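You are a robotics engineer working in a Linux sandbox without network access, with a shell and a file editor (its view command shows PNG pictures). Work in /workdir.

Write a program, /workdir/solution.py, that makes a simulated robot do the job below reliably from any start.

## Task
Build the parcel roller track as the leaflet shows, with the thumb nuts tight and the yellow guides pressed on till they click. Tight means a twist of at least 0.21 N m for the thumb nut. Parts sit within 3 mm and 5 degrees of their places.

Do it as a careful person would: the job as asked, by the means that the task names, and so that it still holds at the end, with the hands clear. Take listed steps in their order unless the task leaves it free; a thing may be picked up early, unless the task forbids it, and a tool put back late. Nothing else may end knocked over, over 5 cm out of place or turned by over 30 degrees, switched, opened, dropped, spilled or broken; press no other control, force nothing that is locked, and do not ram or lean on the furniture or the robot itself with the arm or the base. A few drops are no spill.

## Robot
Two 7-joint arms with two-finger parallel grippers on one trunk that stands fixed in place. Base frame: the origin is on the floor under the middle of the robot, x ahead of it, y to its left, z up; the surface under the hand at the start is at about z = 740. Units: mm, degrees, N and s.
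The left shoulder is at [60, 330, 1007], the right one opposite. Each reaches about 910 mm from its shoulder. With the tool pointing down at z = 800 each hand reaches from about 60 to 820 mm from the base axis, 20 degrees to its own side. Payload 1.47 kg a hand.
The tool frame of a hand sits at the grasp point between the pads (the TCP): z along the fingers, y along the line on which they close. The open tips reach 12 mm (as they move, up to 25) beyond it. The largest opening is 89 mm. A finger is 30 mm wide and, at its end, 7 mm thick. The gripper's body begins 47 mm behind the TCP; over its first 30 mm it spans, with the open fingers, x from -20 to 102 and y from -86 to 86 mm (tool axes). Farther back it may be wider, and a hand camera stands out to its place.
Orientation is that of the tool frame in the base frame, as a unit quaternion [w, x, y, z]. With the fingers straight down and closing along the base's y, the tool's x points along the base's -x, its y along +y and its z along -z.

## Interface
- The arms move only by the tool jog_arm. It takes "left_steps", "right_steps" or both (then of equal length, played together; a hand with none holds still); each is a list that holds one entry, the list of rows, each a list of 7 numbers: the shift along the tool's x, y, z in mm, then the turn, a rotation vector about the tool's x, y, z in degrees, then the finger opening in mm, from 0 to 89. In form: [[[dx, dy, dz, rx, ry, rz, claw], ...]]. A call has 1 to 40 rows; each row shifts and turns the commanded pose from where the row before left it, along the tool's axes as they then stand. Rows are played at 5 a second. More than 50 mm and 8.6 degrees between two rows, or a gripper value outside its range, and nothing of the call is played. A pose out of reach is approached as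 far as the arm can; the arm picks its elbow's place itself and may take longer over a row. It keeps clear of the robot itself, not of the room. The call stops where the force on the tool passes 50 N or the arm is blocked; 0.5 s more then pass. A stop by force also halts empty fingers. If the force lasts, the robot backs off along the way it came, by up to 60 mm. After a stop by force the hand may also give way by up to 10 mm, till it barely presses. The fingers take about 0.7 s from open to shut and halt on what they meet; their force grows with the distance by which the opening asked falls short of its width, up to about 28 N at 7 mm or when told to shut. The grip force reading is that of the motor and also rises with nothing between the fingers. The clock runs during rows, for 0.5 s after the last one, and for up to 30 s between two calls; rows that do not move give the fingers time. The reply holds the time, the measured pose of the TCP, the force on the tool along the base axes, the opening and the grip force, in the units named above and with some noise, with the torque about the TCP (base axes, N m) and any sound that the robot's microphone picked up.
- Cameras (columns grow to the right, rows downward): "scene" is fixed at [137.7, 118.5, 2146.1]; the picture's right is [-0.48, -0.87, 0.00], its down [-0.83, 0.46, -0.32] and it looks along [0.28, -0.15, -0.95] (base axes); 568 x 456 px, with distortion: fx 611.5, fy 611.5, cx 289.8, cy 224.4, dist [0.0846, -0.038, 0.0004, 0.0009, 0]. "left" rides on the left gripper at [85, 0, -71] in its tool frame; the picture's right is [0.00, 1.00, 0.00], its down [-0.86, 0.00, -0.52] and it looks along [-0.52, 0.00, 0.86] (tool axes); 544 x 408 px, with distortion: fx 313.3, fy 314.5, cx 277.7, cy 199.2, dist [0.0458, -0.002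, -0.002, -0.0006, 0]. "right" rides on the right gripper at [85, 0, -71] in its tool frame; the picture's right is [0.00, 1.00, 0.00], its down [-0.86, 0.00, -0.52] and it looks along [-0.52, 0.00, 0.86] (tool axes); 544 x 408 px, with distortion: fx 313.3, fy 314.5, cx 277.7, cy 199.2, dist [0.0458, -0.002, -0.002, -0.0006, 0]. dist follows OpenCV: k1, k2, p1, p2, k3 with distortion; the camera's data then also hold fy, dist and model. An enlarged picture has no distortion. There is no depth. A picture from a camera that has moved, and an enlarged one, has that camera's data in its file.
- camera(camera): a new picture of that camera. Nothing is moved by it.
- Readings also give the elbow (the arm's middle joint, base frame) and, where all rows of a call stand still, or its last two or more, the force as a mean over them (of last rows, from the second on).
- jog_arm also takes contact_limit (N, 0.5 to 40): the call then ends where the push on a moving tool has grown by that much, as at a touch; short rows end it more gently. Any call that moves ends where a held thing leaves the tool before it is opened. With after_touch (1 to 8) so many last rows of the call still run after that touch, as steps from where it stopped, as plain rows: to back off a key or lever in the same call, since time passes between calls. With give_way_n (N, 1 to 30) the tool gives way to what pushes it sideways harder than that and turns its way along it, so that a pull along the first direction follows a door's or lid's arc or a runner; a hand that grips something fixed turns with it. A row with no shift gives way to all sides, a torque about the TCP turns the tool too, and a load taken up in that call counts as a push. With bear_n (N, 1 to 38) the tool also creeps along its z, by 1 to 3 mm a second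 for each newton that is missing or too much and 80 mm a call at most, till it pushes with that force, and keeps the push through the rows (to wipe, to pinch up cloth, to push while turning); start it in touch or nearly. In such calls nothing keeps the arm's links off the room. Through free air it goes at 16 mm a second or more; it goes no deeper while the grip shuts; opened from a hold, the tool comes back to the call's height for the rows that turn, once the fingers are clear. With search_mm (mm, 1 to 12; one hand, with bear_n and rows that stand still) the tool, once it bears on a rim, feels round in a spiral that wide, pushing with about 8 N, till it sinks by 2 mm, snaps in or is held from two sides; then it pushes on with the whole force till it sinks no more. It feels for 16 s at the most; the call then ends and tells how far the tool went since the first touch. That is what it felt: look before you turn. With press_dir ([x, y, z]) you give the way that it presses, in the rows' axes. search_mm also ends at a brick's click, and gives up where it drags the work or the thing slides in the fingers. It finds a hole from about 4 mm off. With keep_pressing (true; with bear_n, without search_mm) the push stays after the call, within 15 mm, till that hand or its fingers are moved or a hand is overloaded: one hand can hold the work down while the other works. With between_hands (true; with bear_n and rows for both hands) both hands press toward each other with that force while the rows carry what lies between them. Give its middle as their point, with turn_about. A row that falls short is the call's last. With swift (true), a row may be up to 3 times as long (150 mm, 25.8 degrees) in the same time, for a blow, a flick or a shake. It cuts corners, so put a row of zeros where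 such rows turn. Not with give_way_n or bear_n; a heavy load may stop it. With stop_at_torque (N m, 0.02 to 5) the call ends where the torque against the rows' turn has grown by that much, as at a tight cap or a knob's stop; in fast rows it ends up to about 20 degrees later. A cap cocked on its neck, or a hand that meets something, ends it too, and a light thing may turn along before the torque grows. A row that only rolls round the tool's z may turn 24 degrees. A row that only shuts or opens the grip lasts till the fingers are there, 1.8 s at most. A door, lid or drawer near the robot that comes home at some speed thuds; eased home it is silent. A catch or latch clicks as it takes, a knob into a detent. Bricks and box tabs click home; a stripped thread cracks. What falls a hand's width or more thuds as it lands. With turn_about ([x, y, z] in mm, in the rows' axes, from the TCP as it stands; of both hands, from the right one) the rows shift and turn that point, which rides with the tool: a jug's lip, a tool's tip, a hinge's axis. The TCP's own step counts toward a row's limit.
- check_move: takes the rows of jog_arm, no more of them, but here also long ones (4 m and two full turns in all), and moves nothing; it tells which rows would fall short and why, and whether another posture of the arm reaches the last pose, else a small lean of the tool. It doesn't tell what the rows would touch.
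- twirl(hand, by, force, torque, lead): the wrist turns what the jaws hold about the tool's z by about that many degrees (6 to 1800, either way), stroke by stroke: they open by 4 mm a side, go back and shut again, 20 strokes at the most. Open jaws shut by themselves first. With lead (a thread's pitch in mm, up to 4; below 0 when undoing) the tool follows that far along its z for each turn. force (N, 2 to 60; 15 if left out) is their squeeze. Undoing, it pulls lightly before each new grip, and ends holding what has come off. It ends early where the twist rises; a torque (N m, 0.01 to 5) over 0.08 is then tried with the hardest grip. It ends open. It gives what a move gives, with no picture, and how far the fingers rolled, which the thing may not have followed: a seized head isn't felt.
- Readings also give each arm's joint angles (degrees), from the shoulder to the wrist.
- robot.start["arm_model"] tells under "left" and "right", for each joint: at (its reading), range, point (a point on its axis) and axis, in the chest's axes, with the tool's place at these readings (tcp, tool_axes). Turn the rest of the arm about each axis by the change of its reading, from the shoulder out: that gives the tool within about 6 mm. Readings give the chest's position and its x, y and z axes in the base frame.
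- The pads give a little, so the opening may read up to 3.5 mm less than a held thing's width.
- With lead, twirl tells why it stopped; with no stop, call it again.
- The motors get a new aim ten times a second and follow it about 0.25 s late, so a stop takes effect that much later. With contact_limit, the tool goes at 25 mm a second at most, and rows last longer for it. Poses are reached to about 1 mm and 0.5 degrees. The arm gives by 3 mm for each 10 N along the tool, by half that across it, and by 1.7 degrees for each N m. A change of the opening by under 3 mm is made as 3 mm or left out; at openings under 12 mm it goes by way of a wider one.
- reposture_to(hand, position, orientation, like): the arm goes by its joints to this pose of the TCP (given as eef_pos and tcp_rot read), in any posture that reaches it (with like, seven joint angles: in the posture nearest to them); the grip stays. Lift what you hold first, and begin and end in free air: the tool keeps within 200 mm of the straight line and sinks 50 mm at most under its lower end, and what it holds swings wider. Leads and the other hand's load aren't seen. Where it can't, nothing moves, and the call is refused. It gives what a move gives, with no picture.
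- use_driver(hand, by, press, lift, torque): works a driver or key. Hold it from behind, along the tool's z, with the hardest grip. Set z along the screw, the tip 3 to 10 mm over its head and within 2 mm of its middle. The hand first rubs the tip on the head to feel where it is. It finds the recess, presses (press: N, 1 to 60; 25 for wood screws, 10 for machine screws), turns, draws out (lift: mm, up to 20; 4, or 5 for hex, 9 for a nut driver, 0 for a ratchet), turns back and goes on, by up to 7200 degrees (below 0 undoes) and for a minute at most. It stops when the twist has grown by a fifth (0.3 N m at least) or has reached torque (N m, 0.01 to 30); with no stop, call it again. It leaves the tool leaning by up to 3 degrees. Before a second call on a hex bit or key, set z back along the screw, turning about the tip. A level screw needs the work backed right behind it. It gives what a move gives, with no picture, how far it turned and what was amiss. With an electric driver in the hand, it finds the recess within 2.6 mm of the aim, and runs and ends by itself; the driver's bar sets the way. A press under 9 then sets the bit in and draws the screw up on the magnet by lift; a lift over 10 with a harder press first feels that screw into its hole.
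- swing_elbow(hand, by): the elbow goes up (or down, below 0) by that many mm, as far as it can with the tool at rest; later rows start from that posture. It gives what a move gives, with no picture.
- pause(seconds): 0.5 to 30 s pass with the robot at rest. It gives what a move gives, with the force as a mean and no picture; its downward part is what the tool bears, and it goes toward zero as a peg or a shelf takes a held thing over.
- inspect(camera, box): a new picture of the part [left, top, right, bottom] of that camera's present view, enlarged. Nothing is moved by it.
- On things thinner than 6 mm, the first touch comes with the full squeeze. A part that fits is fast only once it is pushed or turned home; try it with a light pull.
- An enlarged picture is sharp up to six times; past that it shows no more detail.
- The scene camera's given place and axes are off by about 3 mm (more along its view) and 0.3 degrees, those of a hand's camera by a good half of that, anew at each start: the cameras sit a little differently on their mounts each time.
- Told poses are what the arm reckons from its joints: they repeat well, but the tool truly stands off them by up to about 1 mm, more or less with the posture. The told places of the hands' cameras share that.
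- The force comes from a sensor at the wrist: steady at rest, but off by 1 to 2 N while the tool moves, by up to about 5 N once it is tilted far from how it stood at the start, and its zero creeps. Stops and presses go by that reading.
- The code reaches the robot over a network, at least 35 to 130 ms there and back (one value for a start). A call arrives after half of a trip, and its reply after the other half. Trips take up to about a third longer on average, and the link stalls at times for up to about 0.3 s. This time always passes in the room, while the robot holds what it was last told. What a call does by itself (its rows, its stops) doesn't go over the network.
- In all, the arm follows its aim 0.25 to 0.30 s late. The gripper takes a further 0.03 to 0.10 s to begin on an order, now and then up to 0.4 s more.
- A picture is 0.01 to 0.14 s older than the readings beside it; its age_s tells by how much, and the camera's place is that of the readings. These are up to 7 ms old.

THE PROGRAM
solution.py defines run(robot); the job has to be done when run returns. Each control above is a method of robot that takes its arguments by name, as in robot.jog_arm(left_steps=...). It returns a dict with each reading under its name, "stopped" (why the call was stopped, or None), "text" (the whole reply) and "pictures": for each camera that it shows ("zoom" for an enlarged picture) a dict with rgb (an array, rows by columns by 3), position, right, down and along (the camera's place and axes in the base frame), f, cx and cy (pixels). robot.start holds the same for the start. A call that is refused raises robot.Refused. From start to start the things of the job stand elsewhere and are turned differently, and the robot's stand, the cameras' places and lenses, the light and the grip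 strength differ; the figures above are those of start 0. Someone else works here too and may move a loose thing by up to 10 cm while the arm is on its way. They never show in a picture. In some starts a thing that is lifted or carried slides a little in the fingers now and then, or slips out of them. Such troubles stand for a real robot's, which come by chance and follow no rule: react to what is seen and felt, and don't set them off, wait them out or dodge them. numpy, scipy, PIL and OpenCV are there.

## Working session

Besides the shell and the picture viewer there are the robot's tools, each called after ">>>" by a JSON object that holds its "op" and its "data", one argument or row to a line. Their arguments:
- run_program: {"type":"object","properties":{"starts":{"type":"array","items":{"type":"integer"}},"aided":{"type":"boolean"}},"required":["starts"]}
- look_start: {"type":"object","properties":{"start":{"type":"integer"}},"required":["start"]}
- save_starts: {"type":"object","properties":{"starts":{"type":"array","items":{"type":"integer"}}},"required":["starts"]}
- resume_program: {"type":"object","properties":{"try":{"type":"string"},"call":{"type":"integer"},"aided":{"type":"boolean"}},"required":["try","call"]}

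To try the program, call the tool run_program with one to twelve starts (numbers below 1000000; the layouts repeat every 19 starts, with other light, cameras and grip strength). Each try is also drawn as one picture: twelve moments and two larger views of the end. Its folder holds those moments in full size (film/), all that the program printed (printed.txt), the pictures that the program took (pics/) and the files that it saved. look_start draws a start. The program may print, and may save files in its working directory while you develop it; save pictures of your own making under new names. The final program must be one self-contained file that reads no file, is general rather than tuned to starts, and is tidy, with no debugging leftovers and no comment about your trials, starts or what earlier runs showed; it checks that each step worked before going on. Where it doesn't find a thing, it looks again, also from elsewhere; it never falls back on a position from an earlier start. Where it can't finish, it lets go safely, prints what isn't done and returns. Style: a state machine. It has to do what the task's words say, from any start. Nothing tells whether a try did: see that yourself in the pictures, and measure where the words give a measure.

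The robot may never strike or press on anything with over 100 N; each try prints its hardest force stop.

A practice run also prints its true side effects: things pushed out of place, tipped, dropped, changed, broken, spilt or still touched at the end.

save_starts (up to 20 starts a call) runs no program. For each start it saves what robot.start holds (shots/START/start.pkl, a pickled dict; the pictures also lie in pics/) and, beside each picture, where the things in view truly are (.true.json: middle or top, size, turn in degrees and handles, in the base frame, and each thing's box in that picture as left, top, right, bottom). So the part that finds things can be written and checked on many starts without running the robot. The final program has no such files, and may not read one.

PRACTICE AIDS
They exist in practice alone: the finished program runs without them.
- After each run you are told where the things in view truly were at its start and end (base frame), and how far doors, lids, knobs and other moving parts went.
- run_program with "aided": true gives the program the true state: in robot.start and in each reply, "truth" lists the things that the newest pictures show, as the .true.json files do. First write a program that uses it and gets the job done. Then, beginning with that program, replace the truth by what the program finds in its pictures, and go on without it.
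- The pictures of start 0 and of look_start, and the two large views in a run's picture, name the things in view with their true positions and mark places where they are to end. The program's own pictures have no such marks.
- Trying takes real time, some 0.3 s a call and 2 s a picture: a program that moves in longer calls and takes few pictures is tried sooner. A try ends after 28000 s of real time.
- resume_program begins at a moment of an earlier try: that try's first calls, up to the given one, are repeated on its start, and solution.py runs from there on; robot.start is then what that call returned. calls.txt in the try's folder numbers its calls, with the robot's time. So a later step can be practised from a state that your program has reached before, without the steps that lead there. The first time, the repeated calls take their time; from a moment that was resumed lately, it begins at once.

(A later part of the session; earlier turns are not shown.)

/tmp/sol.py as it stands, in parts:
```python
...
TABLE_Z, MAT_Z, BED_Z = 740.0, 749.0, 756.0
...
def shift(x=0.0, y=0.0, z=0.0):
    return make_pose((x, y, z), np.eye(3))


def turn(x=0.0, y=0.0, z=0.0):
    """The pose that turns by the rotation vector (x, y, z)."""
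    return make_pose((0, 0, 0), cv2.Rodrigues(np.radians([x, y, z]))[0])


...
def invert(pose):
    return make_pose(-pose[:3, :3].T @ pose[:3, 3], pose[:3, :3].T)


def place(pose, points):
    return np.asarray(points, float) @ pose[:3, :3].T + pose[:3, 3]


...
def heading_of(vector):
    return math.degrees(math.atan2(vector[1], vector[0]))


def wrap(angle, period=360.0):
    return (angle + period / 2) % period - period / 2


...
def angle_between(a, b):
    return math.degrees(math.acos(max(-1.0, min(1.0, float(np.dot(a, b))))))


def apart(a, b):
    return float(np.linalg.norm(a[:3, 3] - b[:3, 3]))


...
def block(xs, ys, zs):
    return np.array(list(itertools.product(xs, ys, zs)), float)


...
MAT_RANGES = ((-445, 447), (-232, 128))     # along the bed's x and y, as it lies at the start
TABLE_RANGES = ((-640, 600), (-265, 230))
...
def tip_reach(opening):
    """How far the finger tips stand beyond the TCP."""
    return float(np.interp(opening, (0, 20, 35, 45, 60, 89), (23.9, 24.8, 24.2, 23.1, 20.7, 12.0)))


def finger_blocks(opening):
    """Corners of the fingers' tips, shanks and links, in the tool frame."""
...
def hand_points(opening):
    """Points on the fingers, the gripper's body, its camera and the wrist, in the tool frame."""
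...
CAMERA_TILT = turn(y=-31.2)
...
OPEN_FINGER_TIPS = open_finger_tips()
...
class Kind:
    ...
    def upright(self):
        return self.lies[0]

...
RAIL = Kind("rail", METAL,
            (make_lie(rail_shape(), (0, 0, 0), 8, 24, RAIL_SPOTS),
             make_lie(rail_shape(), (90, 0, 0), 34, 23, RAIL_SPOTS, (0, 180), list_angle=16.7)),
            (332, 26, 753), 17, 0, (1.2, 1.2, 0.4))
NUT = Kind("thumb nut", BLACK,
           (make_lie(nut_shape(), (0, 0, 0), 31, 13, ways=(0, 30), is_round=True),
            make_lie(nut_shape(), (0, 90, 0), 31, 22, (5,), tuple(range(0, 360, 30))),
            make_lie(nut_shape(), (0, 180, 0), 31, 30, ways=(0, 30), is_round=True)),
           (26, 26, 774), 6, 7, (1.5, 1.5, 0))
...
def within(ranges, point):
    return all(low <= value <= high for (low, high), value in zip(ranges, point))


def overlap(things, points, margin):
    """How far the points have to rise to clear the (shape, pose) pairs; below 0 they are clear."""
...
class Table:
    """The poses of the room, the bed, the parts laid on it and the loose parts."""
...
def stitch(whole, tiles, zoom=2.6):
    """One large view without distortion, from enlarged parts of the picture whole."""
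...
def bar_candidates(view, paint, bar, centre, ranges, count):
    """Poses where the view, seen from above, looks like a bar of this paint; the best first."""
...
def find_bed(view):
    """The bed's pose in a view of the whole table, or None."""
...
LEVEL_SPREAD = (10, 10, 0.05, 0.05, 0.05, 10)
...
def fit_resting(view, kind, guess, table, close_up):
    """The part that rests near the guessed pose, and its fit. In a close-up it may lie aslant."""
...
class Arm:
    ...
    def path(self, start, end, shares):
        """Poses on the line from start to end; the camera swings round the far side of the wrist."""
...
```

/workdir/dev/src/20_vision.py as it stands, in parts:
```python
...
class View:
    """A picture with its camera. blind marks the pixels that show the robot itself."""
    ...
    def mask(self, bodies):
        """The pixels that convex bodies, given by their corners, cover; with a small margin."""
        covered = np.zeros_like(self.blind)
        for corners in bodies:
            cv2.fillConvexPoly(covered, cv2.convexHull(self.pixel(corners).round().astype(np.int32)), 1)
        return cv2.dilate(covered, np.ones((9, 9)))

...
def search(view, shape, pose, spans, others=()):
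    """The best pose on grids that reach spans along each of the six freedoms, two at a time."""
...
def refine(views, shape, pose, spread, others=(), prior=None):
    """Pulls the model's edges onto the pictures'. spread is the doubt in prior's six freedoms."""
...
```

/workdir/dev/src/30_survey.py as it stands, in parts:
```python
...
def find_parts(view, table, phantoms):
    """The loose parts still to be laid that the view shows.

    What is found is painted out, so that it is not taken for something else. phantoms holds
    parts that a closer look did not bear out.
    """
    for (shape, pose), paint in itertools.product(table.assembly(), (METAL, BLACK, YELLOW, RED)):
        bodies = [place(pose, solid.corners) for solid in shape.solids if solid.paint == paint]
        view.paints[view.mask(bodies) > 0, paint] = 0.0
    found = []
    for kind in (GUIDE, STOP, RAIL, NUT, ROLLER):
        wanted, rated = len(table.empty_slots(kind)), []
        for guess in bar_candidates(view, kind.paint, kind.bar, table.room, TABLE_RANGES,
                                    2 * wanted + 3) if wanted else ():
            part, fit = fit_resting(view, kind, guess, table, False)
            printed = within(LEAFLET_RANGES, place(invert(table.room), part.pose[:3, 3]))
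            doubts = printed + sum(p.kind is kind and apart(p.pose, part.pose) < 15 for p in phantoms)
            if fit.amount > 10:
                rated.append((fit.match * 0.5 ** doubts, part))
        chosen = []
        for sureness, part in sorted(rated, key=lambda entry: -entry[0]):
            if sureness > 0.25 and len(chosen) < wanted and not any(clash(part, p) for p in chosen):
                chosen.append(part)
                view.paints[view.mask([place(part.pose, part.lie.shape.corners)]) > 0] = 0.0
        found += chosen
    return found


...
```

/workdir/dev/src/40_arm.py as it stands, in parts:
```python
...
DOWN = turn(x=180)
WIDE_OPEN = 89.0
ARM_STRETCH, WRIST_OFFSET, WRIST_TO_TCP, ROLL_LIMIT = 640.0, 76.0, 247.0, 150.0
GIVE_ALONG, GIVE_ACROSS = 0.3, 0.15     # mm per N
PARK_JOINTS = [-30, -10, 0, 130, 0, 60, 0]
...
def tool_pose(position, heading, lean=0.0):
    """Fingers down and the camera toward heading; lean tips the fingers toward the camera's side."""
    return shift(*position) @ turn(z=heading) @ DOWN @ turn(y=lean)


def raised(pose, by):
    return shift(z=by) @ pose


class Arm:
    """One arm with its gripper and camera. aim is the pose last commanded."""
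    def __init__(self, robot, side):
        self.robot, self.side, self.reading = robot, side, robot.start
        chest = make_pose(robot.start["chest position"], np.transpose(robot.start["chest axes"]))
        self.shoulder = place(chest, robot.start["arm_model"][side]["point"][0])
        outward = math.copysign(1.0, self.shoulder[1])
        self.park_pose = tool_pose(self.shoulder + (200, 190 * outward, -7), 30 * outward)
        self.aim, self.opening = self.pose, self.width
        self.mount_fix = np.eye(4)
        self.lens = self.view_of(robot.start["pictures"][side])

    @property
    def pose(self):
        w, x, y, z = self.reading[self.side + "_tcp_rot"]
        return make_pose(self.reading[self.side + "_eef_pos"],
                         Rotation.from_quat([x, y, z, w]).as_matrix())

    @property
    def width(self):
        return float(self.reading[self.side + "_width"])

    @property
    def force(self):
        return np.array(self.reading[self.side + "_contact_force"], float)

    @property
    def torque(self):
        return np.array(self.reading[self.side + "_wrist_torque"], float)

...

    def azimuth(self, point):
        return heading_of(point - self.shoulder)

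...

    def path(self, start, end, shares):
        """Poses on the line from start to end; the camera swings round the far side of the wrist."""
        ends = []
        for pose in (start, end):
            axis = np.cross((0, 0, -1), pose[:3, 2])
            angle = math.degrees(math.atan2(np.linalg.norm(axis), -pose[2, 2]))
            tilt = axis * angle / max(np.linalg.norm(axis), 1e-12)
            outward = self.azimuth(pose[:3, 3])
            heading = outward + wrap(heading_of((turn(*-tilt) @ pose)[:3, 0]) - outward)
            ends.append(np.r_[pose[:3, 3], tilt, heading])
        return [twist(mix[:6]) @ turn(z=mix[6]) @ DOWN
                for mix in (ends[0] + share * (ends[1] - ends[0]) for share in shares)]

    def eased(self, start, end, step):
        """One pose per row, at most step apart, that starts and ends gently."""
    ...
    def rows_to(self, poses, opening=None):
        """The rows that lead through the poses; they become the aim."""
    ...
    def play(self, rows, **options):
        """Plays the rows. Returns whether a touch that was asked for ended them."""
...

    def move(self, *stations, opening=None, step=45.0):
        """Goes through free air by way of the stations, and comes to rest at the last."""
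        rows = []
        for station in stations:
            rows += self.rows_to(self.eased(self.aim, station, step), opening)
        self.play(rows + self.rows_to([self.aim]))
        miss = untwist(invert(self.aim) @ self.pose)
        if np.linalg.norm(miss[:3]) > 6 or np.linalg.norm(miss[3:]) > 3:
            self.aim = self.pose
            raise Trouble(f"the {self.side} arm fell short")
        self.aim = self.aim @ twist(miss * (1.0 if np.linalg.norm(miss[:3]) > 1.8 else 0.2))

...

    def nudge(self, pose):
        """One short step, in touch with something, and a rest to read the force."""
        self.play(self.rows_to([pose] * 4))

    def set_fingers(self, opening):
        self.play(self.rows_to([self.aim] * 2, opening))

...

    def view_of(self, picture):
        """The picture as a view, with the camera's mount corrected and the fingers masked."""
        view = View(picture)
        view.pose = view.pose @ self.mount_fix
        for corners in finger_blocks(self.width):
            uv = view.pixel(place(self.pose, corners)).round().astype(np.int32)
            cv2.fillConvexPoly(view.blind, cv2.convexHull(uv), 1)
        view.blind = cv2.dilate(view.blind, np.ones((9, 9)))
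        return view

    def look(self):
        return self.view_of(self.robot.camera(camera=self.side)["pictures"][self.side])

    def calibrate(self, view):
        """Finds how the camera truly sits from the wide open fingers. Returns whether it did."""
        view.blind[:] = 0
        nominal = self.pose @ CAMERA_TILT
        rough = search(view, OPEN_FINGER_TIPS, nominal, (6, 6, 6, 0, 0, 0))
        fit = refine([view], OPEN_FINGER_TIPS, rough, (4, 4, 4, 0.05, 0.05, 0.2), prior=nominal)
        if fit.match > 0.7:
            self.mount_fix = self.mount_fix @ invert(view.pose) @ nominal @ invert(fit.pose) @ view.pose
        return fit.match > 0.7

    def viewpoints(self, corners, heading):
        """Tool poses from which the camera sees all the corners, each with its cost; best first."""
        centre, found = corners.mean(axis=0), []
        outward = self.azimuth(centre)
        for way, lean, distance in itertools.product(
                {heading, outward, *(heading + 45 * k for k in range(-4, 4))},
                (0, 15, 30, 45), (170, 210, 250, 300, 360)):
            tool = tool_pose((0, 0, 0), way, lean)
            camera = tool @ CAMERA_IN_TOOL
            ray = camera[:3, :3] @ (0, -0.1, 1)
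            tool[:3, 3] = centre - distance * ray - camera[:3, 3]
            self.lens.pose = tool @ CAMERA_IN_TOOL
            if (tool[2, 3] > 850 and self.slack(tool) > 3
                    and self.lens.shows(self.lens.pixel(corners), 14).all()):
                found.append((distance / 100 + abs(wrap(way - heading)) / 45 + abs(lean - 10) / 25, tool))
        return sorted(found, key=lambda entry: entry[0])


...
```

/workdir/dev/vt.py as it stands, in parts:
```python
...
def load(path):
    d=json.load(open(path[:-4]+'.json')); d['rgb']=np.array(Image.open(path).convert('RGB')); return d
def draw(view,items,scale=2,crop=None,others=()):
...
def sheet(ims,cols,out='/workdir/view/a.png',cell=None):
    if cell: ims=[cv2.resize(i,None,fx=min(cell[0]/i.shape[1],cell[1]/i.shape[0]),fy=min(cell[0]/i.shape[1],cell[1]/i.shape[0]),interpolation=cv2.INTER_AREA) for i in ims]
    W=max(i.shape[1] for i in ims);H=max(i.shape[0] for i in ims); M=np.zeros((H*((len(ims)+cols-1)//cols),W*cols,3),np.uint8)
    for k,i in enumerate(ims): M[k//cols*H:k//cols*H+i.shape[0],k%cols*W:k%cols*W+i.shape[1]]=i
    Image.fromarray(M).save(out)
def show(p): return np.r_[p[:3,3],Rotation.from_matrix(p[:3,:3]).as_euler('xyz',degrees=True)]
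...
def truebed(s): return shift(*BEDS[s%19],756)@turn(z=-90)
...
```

```bash
cd /workdir; cat > /tmp/t9.py <<'P'
import sys; sys.path.insert(0,'/workdir/dev')
from vt import *
s=16
d=pickle.load(open(f'runs/013_start{s}/scene.pkl','rb')); v=stitch(d[0]['pictures']['scene'],[r['pictures']['zoom'] for r in d[1:]])
B=find_bed(v); v.pose=truebed(s)@invert(B)@v.pose; T=Table(truebed(s))
ims=[]
tp=shift(638,-416,766)@turn(z=4); F=refine([v],RAIL.upright.shape,tp,LEVEL_SPREAD); print(show(F.pose),F.match); ims.append(draw(v,[(RAIL.upright.shape,F.pose)],2,30))
for g in bar_candidates(v,RAIL.paint,RAIL.bar,T.room,TABLE_RANGES,5):
    p,F=fit_resting(v,RAIL,g,T,False); print(show(g),show(F.pose),F.match)
sheet(ims,1)
P
python /tmp/t9.py
```

```text
[ 638.1  -415.99  766.      0.      0.      3.86] 0.6053127743708585
[ 584.   -566.    753.      0.      0.     -1.55] [ 583.18 -565.97  766.      0.      0.01   -0.93] 0.6612956590045517
[ 598. -500.  753.    0.    0.    0.] [ 585.34 -506.87  766.     -0.     -0.      0.11] 0.1261929737623539
[ 594. -550.  753.    0.    0.    0.] [ 592.98 -561.64  753.96   16.7     0.28   -0.94] 0.28683373888964614
[572. 240. 753.   0.   0.   0.] [569.69 221.74 766.     0.     0.     0.83] 0.21268829871285577
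[572. 124. 753.   0.   0.   0.] [569.57 110.1  766.    -0.     0.    -1.05] 0.2178969287099624
```

View /workdir/view/a.png

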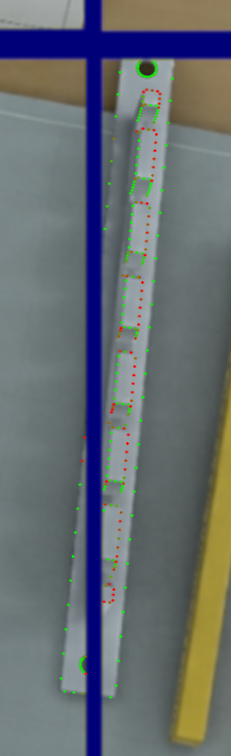

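```bash
cd /workdir; sed -i 's/if sureness > 0.25 and/if sureness > 0.2 and/' dev/src/30_survey.py; python - <<'P'
f='dev/src/40_arm.py'; s=open(f).read()
s=s.replace('''def raised(pose, by):
    return shift(z=by) @ pose


''','')
s=s.replace("GIVE_ALONG, GIVE_ACROSS = 0.3, 0.15     # mm per N","GIVE_DOWN, GIVE_ACROSS = 0.4, 0.15      # mm per N")
s=s.replace("        self.mount_fix = np.eye(4)\n        self.lens = self.view_of(robot.start[\"pictures\"][side])","        self.mount_fix = None\n        self.lens = self.view_of(robot.start[\"pictures\"][side])")
s=s.replace('''    def azimuth(self, point):''','''    @property
    def grips(self):
        """Whether the fingers are shut on something."""
        return self.opening == 0 and self.width > 3

    def heard(self, *sounds):
        lines = [line for line in self.reading["text"].splitlines() if "heard" in line]
        return any(sound in line for line in lines for sound in sounds)

    def azimuth(self, point):''')
s=s.replace('''    def path(self, start, end, shares):''','''    def strain(self, tool):
        """A cost for working at the pose and just above it; infinite out of reach."""
        slack = min(self.slack(tool), self.slack(raised(tool, 50)) + 4)
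        if slack < 5:
            return math.inf
        return max(30 - slack, 0) / 15 + abs(wrap(heading_of(tool[:3, 0]) - self.azimuth(tool[:3, 3]))) / 120

    def path(self, start, end, shares):''')
old=s[s.index("    def move(self"):s.index("        miss = untwist")]
new='''    def move(self, *stations, opening=None, step=45.0):
        """Goes through free air by way of the stations. The fingers move once it has left the first."""
        rows = []
        for station in stations:
            if not np.allclose(station, self.aim):
                rows += self.rows_to([*self.eased(self.aim, station, step), station])
            self.opening = self.opening if opening is None else float(opening)
        self.play(rows or self.rows_to([self.aim] * 2))
'''
s=s.replace(old,new)
old=s[s.index("    def nudge(self"):s.index("    def set_fingers")]
new='''    def press(self, force):
        """From a touch, pushes down up to this force or till it clicks, giving way sideways.

        Returns whether it clicked, and eases off where it has got to.
        """
        idle, clicked = self.force, False
        for _ in range(25):
            push = self.force - idle
            if clicked or push[2] >= force:
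                break
            down = np.clip(GIVE_DOWN * (force - push[2]), 1.5, 4.0)
            self.play(self.rows_to([shift(*GIVE_ACROSS * push[:2], -down) @ self.aim] * 3))
            clicked = self.heard("snap", "click")
        self.play(self.rows_to([*self.eased(self.aim, self.pose, 20), self.pose]))
        return clicked

'''
s=s.replace(old,new)
old=s[s.index("    def view_of(self"):s.index("    def viewpoints")]
new='''    def view_of(self, picture):
        """The picture as a view, with the camera's mount corrected and the fingers masked."""
        view = View(picture)
        if self.mount_fix is not None:
            view.pose = view.pose @ self.mount_fix
        view.blind = view.mask([place(self.pose, corners) for corners in finger_blocks(self.width)])
        return view

    def look(self):
        self.reading = self.robot.camera(camera=self.side)
        picture = self.reading["pictures"][self.side]
        if self.mount_fix is None and self.width > WIDE_OPEN - 1:
            self.calibrate(View(picture))
        return self.view_of(picture)

    def calibrate(self, view):
        """Finds how the camera truly sits from where it sees the wide open fingers."""
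        nominal = self.pose @ CAMERA_TILT
        rough = search(view, OPEN_FINGER_TIPS, nominal, (6, 6, 6, 0, 0, 0))
        fit = refine([view], OPEN_FINGER_TIPS, rough, (4, 4, 4, 0.05, 0.05, 0.2), prior=nominal)
        if fit.match > 0.55:
            self.mount_fix = invert(view.pose) @ nominal @ invert(fit.pose) @ view.pose

'''
s=s.replace(old,new)
s=s.replace('''    def viewpoints(self, corners, heading):
        """Tool poses from which the camera sees all the corners, each with its cost; best first."""
        centre, found = corners.mean(axis=0), []
''','''    def viewpoint(self, corners, heading):
        """The best tool pose from which the camera sees all the corners, or None."""
        centre, found = corners.mean(axis=0), []
''')
s=s.replace("{heading, outward, *(heading + 45 * k for k in range(-4, 4))},","(outward, *(heading + 45 * k for k in range(-4, 4))),")
s=s.replace('''                found.append((distance / 100 + abs(wrap(way - heading)) / 45 + abs(lean - 10) / 25, tool))
        return sorted(found, key=lambda entry: entry[0])''','''                cost = distance / 100 + abs(wrap(way - heading)) / 45 + abs(lean - 10) / 25
                found.append((cost, tool))
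        return min(found, key=lambda entry: entry[0])[1] if found else None''')
open(f,'w').write(s)
P
cat > dev/src/50_plan.py <<'P'
# --------------------------------------------------------------------------------------------
# Planning
# --------------------------------------------------------------------------------------------

LEANS = (0, 10, -10, 20, -20, 30, 45, 60)
RELEASE_GAP = 6.0                       # by which the fingers open to let go
MEETING = shift(450, 0, 950)            # where one hand passes a part to the other
STROKE, THREAD_PITCH = 70.0, 1.25


@dataclass
class Plan:
    """How an arm takes a part, and where the part is to go."""
    arm: Arm
    part: Part
    grip: np.ndarray        # the tool's pose
    goal: np.ndarray        # the part's pose
    cost: float
    opening: float = WIDE_OPEN

    @property
    def held(self):
        return invert(self.grip) @ self.part.pose


def tilt_of(tool):
    return angle_between(tool[:3, 2], (0, 0, -1))


def grip_pose(lie, pose, spot, flip=0, lean=0):
    """The tool's pose that grips a part at a spot along its x."""
    inset = 5.0
    return (pose @ shift(spot, 0, lie.shape.high[2] - lie.depth + inset) @ turn(z=flip) @ DOWN
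            @ turn(y=lean) @ shift(z=inset - tip_reach(lie.width)))


def unrolled(pose):
    """The pose turned about its x until its y is level."""
    return pose @ turn(x=-math.degrees(math.atan2(pose[2, 1], pose[2, 2])))


def grips(arm, part):
    """The ways in which the arm can grip the part, as plans without a goal."""
    lie = part.lie
    for way in range(0, 180, 30) if lie.is_round else (0,):
        turned = replace(part, pose=unrolled(part.pose @ turn(z=way)))
        for spot, flip, lean in itertools.product(lie.spots, (0, 180), LEANS):
            grip = grip_pose(lie, turned.pose, spot, flip, lean)
            cost = arm.strain(grip) + abs(spot) / 30 + abs(lean) / 15 + 0.5 * arm.parked
            if cost < math.inf:
                yield Plan(arm, turned, grip, None, cost)


def make_room(plan, things, goal_things=None):
    """Sets the plan's opening and lifts its grip so that the hand is clear. Returns whether it is."""
    lie, lean = plan.part.lie, math.asin(min(1.0, abs(plan.held[2, 0])))
    for plan.opening in lie.width + np.array((20.0, 13.0, 8.0)):
        hands = np.vstack([hand_points(plan.opening), hand_points(lie.width)])
        lift = max(0.0, overlap(things, place(plan.grip, hands), 1.0))
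        if goal_things:
            hand = place(plan.goal @ invert(plan.held), hand_points(lie.width + RELEASE_GAP))
            lift = max(lift, overlap(goal_things, hand, 0.5) / max(goal_rise(plan), 1e-3))
        grip = raised(plan.grip, lift)
        own = overlap([(lie.shape, plan.part.pose)], place(grip, hand_points(plan.opening)), 0.0)
        if lift <= 15 * math.sin(lean) + 2 and own <= 0:
            plan.grip, plan.cost = grip, plan.cost + lift / 4
            return True
    return False


def goal_rise(plan):
    """How much higher the hand stands at the goal for each mm that it grips higher."""
    return float(plan.goal[2, :3] @ plan.part.pose[2, :3])


def cheapest(plans, is_clear, tries=150):
    """The cheapest of the plans that is clear. The test may add to a plan's cost."""
    best = None
    for plan in sorted(plans, key=lambda plan: plan.cost)[:tries]:
        if best and plan.cost >= best.cost:
            break
        if is_clear(plan) and (not best or plan.cost < best.cost):
            best = plan
    return best


def carry_cost(arm, grip, tool):
    if tilt_of(tool) > 50:
        return math.inf
    return arm.strain(tool) + tilt_of(tool) / 30 + angle_between(grip[:3, 0], tool[:3, 0]) / 180


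def plan_carry(arms, part, goals, table):
    """The best plan that takes the part to one of the goals, which are (cost, pose) pairs."""
    plans = []
    for plan in (plan for arm in arms for plan in grips(arm, part)):
        to_tool = invert(plan.held)
        for cost, goal in goals:
            cost += plan.cost + carry_cost(plan.arm, plan.grip, goal @ to_tool)
            if cost < math.inf:
                plans.append(replace(plan, goal=goal, cost=cost))
    things = table.things(but=part)
    return cheapest(plans, lambda plan: make_room(plan, things, things))


def slot_goals(table, slot):
    """The poses in which a part may be brought to the slot; a long one may come a little rolled."""
    seat = table.bed @ table.seat(slot)
    ways = range(0, 360, 30) if slot.kind is NUT else (0, 180)
    rolls = (0, 3, -3, 6, -6, 9, -9, 12, -12) if slot.kind.is_long else (0,)
    height = slot.kind.proud if slot.kind is NUT else 0.0
    return [(abs(roll) / 2.5, raised(seat, height) @ turn(z=way) @ turn(x=roll))
            for way in ways for roll in rolls]


def mat_goals(table, part, tipped=False, count=8):
    """Poses on free spots of the mat, near where both arms reach. tipped stands the part's x up."""
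    shape, goals = part.lie.shape, []
    half = shape.size.max() / 2 + 25, 40 if part.kind.is_long else shape.size.max() / 2 + 25
    room = block(*(np.linspace(-h, h, round(h / 3)) for h in half), (0.5,))
    height = shape.high[0 if tipped else 2]
    things = table.things(but=part)
    spots = [(apart(spot, MEETING @ shift(z=-200)) / 100 + way / 30, spot) for x, y, way in
             itertools.product(range(-400, 401, 30), range(-190, 100, 20), (0, 90))
             for spot in [table.room @ shift(x, y, MAT_Z - BED_Z) @ turn(z=way)]]
    for cost, spot in sorted(spots, key=lambda entry: entry[0]):
        points = place(spot, room)
        on_mat = all(within(MAT_RANGES, point) for point in place(invert(table.room), points[[0, -1]]))
        if on_mat and overlap(things, points, 0.0) <= 0:
            goals += [(cost, raised(spot, height) @ turn(z=way) @ turn(y=-90 * tipped))
                      for way in ((0, 180) if part.kind.is_long else range(0, 360, 45))]
            count -= 1
        if not count:
            break
    return goals


def taker_grip(giver, part, pose, spot):
    """The upright pose of a part held at the meeting, and the other hand's grip beside spot."""
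    upright = pose @ turn(x=part.lie.roll)
    along = (pose @ shift(spot))[:3, 3] - pose[:3, 3]
    spot = -math.copysign(75, along @ upright[:3, 0])
    return upright, grip_pose(part.kind.upright, upright, spot, 0 if upright[0, 0] > 0 else 180)


def plan_turn_over(arms, part, table):
    """The best plan by which one hand offers a long part so that the other gets it upright."""
    plans = []
    for giver, taker in (arms, arms[::-1]):
        roll = -math.copysign(part.lie.roll / 2, giver.shoulder[1])
        for plan, way in itertools.product(grips(giver, part), (0, 180)):
            goal = MEETING @ turn(x=roll) @ turn(z=way)
            offer, spot = goal @ invert(plan.held), invert(plan.held)[0, 3]
            upright, take = taker_grip(giver, part, goal, spot)
            if (abs(spot) > 54 and upright[2, 2] > -0.1 and offer[0, 0] > 0.9
                    and min(giver.slack(offer), taker.slack(take)) > 20):
                plans.append(replace(plan, goal=goal, cost=plan.cost - abs(spot) / 20))
    things = table.things(but=part)
    return cheapest(plans, lambda plan: make_room(plan, things))


def plan_stroke(arms, point, table, slot):
    """The arm and the tool's pose, in mid stroke, for turning a nut that is gripped at point.

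    The fingers close across the rail; where the reach is short the tool leans outward.
    """
    plans = []
    for arm, way, tilt in itertools.product(arms, (0, 180), (0, 4, 8, 12, 16)):
        outward = turn(z=arm.azimuth(point))
        tool = (shift(*point) @ outward @ turn(y=-tilt) @ invert(outward)
                @ turn(z=heading_of(table.bed[:3, 0]) + way) @ DOWN @ shift(z=-21.3))
        strain = max(arm.strain(tool @ turn(z=end * STROKE / 2)) for end in (-1, 1))
        if strain < math.inf:
            plans.append(Plan(arm, None, tool, None, strain + tilt / 4 + arm.parked))
    things = table.things(but=slot)
    return cheapest(plans, lambda plan: overlap(things, place(plan.grip, hand_points(42)), 0.0) <= 0)


def plan_press(arms, point, table, slot):
    """The arm and the tool's pose for pressing on point with the tips of the shut fingers."""
    plans = []
    for arm, lean in itertools.product(arms, (0, 10, 20, 30, 40)):
        tool = tool_pose(point, arm.azimuth(point), lean) @ shift(14 * (lean > 0), 0, -tip_reach(0))
        if arm.strain(tool) < math.inf:
            plans.append(Plan(arm, None, tool, None, arm.strain(tool) + lean / 10 + arm.parked))
    things = table.things(but=slot)
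    return cheapest(plans, lambda plan: overlap(things, place(plan.grip, hand_points(0)), 0.0) <= 0)


def route(arm, target, points, things, margin, level=0.0):
    """Stations up, across and down, as low as lets the tool's points pass over the things."""
    level = max(level, min(arm.aim[2, 3], target[2, 3]))
    count = 3 + round(apart(arm.aim, target) / 12 + angle_between(arm.aim[:3, 0], target[:3, 0]) / 5)
    while True:
        ends = [raised(pose, max(0.0, level - pose[2, 3])) for pose in (arm.aim, target)]
        swept = np.vstack([place(pose, points) for pose in arm.path(*ends, np.linspace(0, 1, count))])
        lift = overlap(things, swept, margin)
        if lift <= 0:
            return [*ends, target]
        level += lift + 1


def peck_offsets(kind):
    """Small offsets from a place at which to feel for it, the nearest first."""
    steps = {tuple(np.multiply(k, np.sign(kind.pecks))) for k in itertools.product(range(-2, 3), repeat=3)}
    nearest = sorted(steps, key=lambda k: (np.dot(k, k), k))[:13]
    return [shift(x, y) @ turn(z=angle) for x, y, angle in np.multiply(nearest, kind.pecks)]
P
```

```text
(no output)
```

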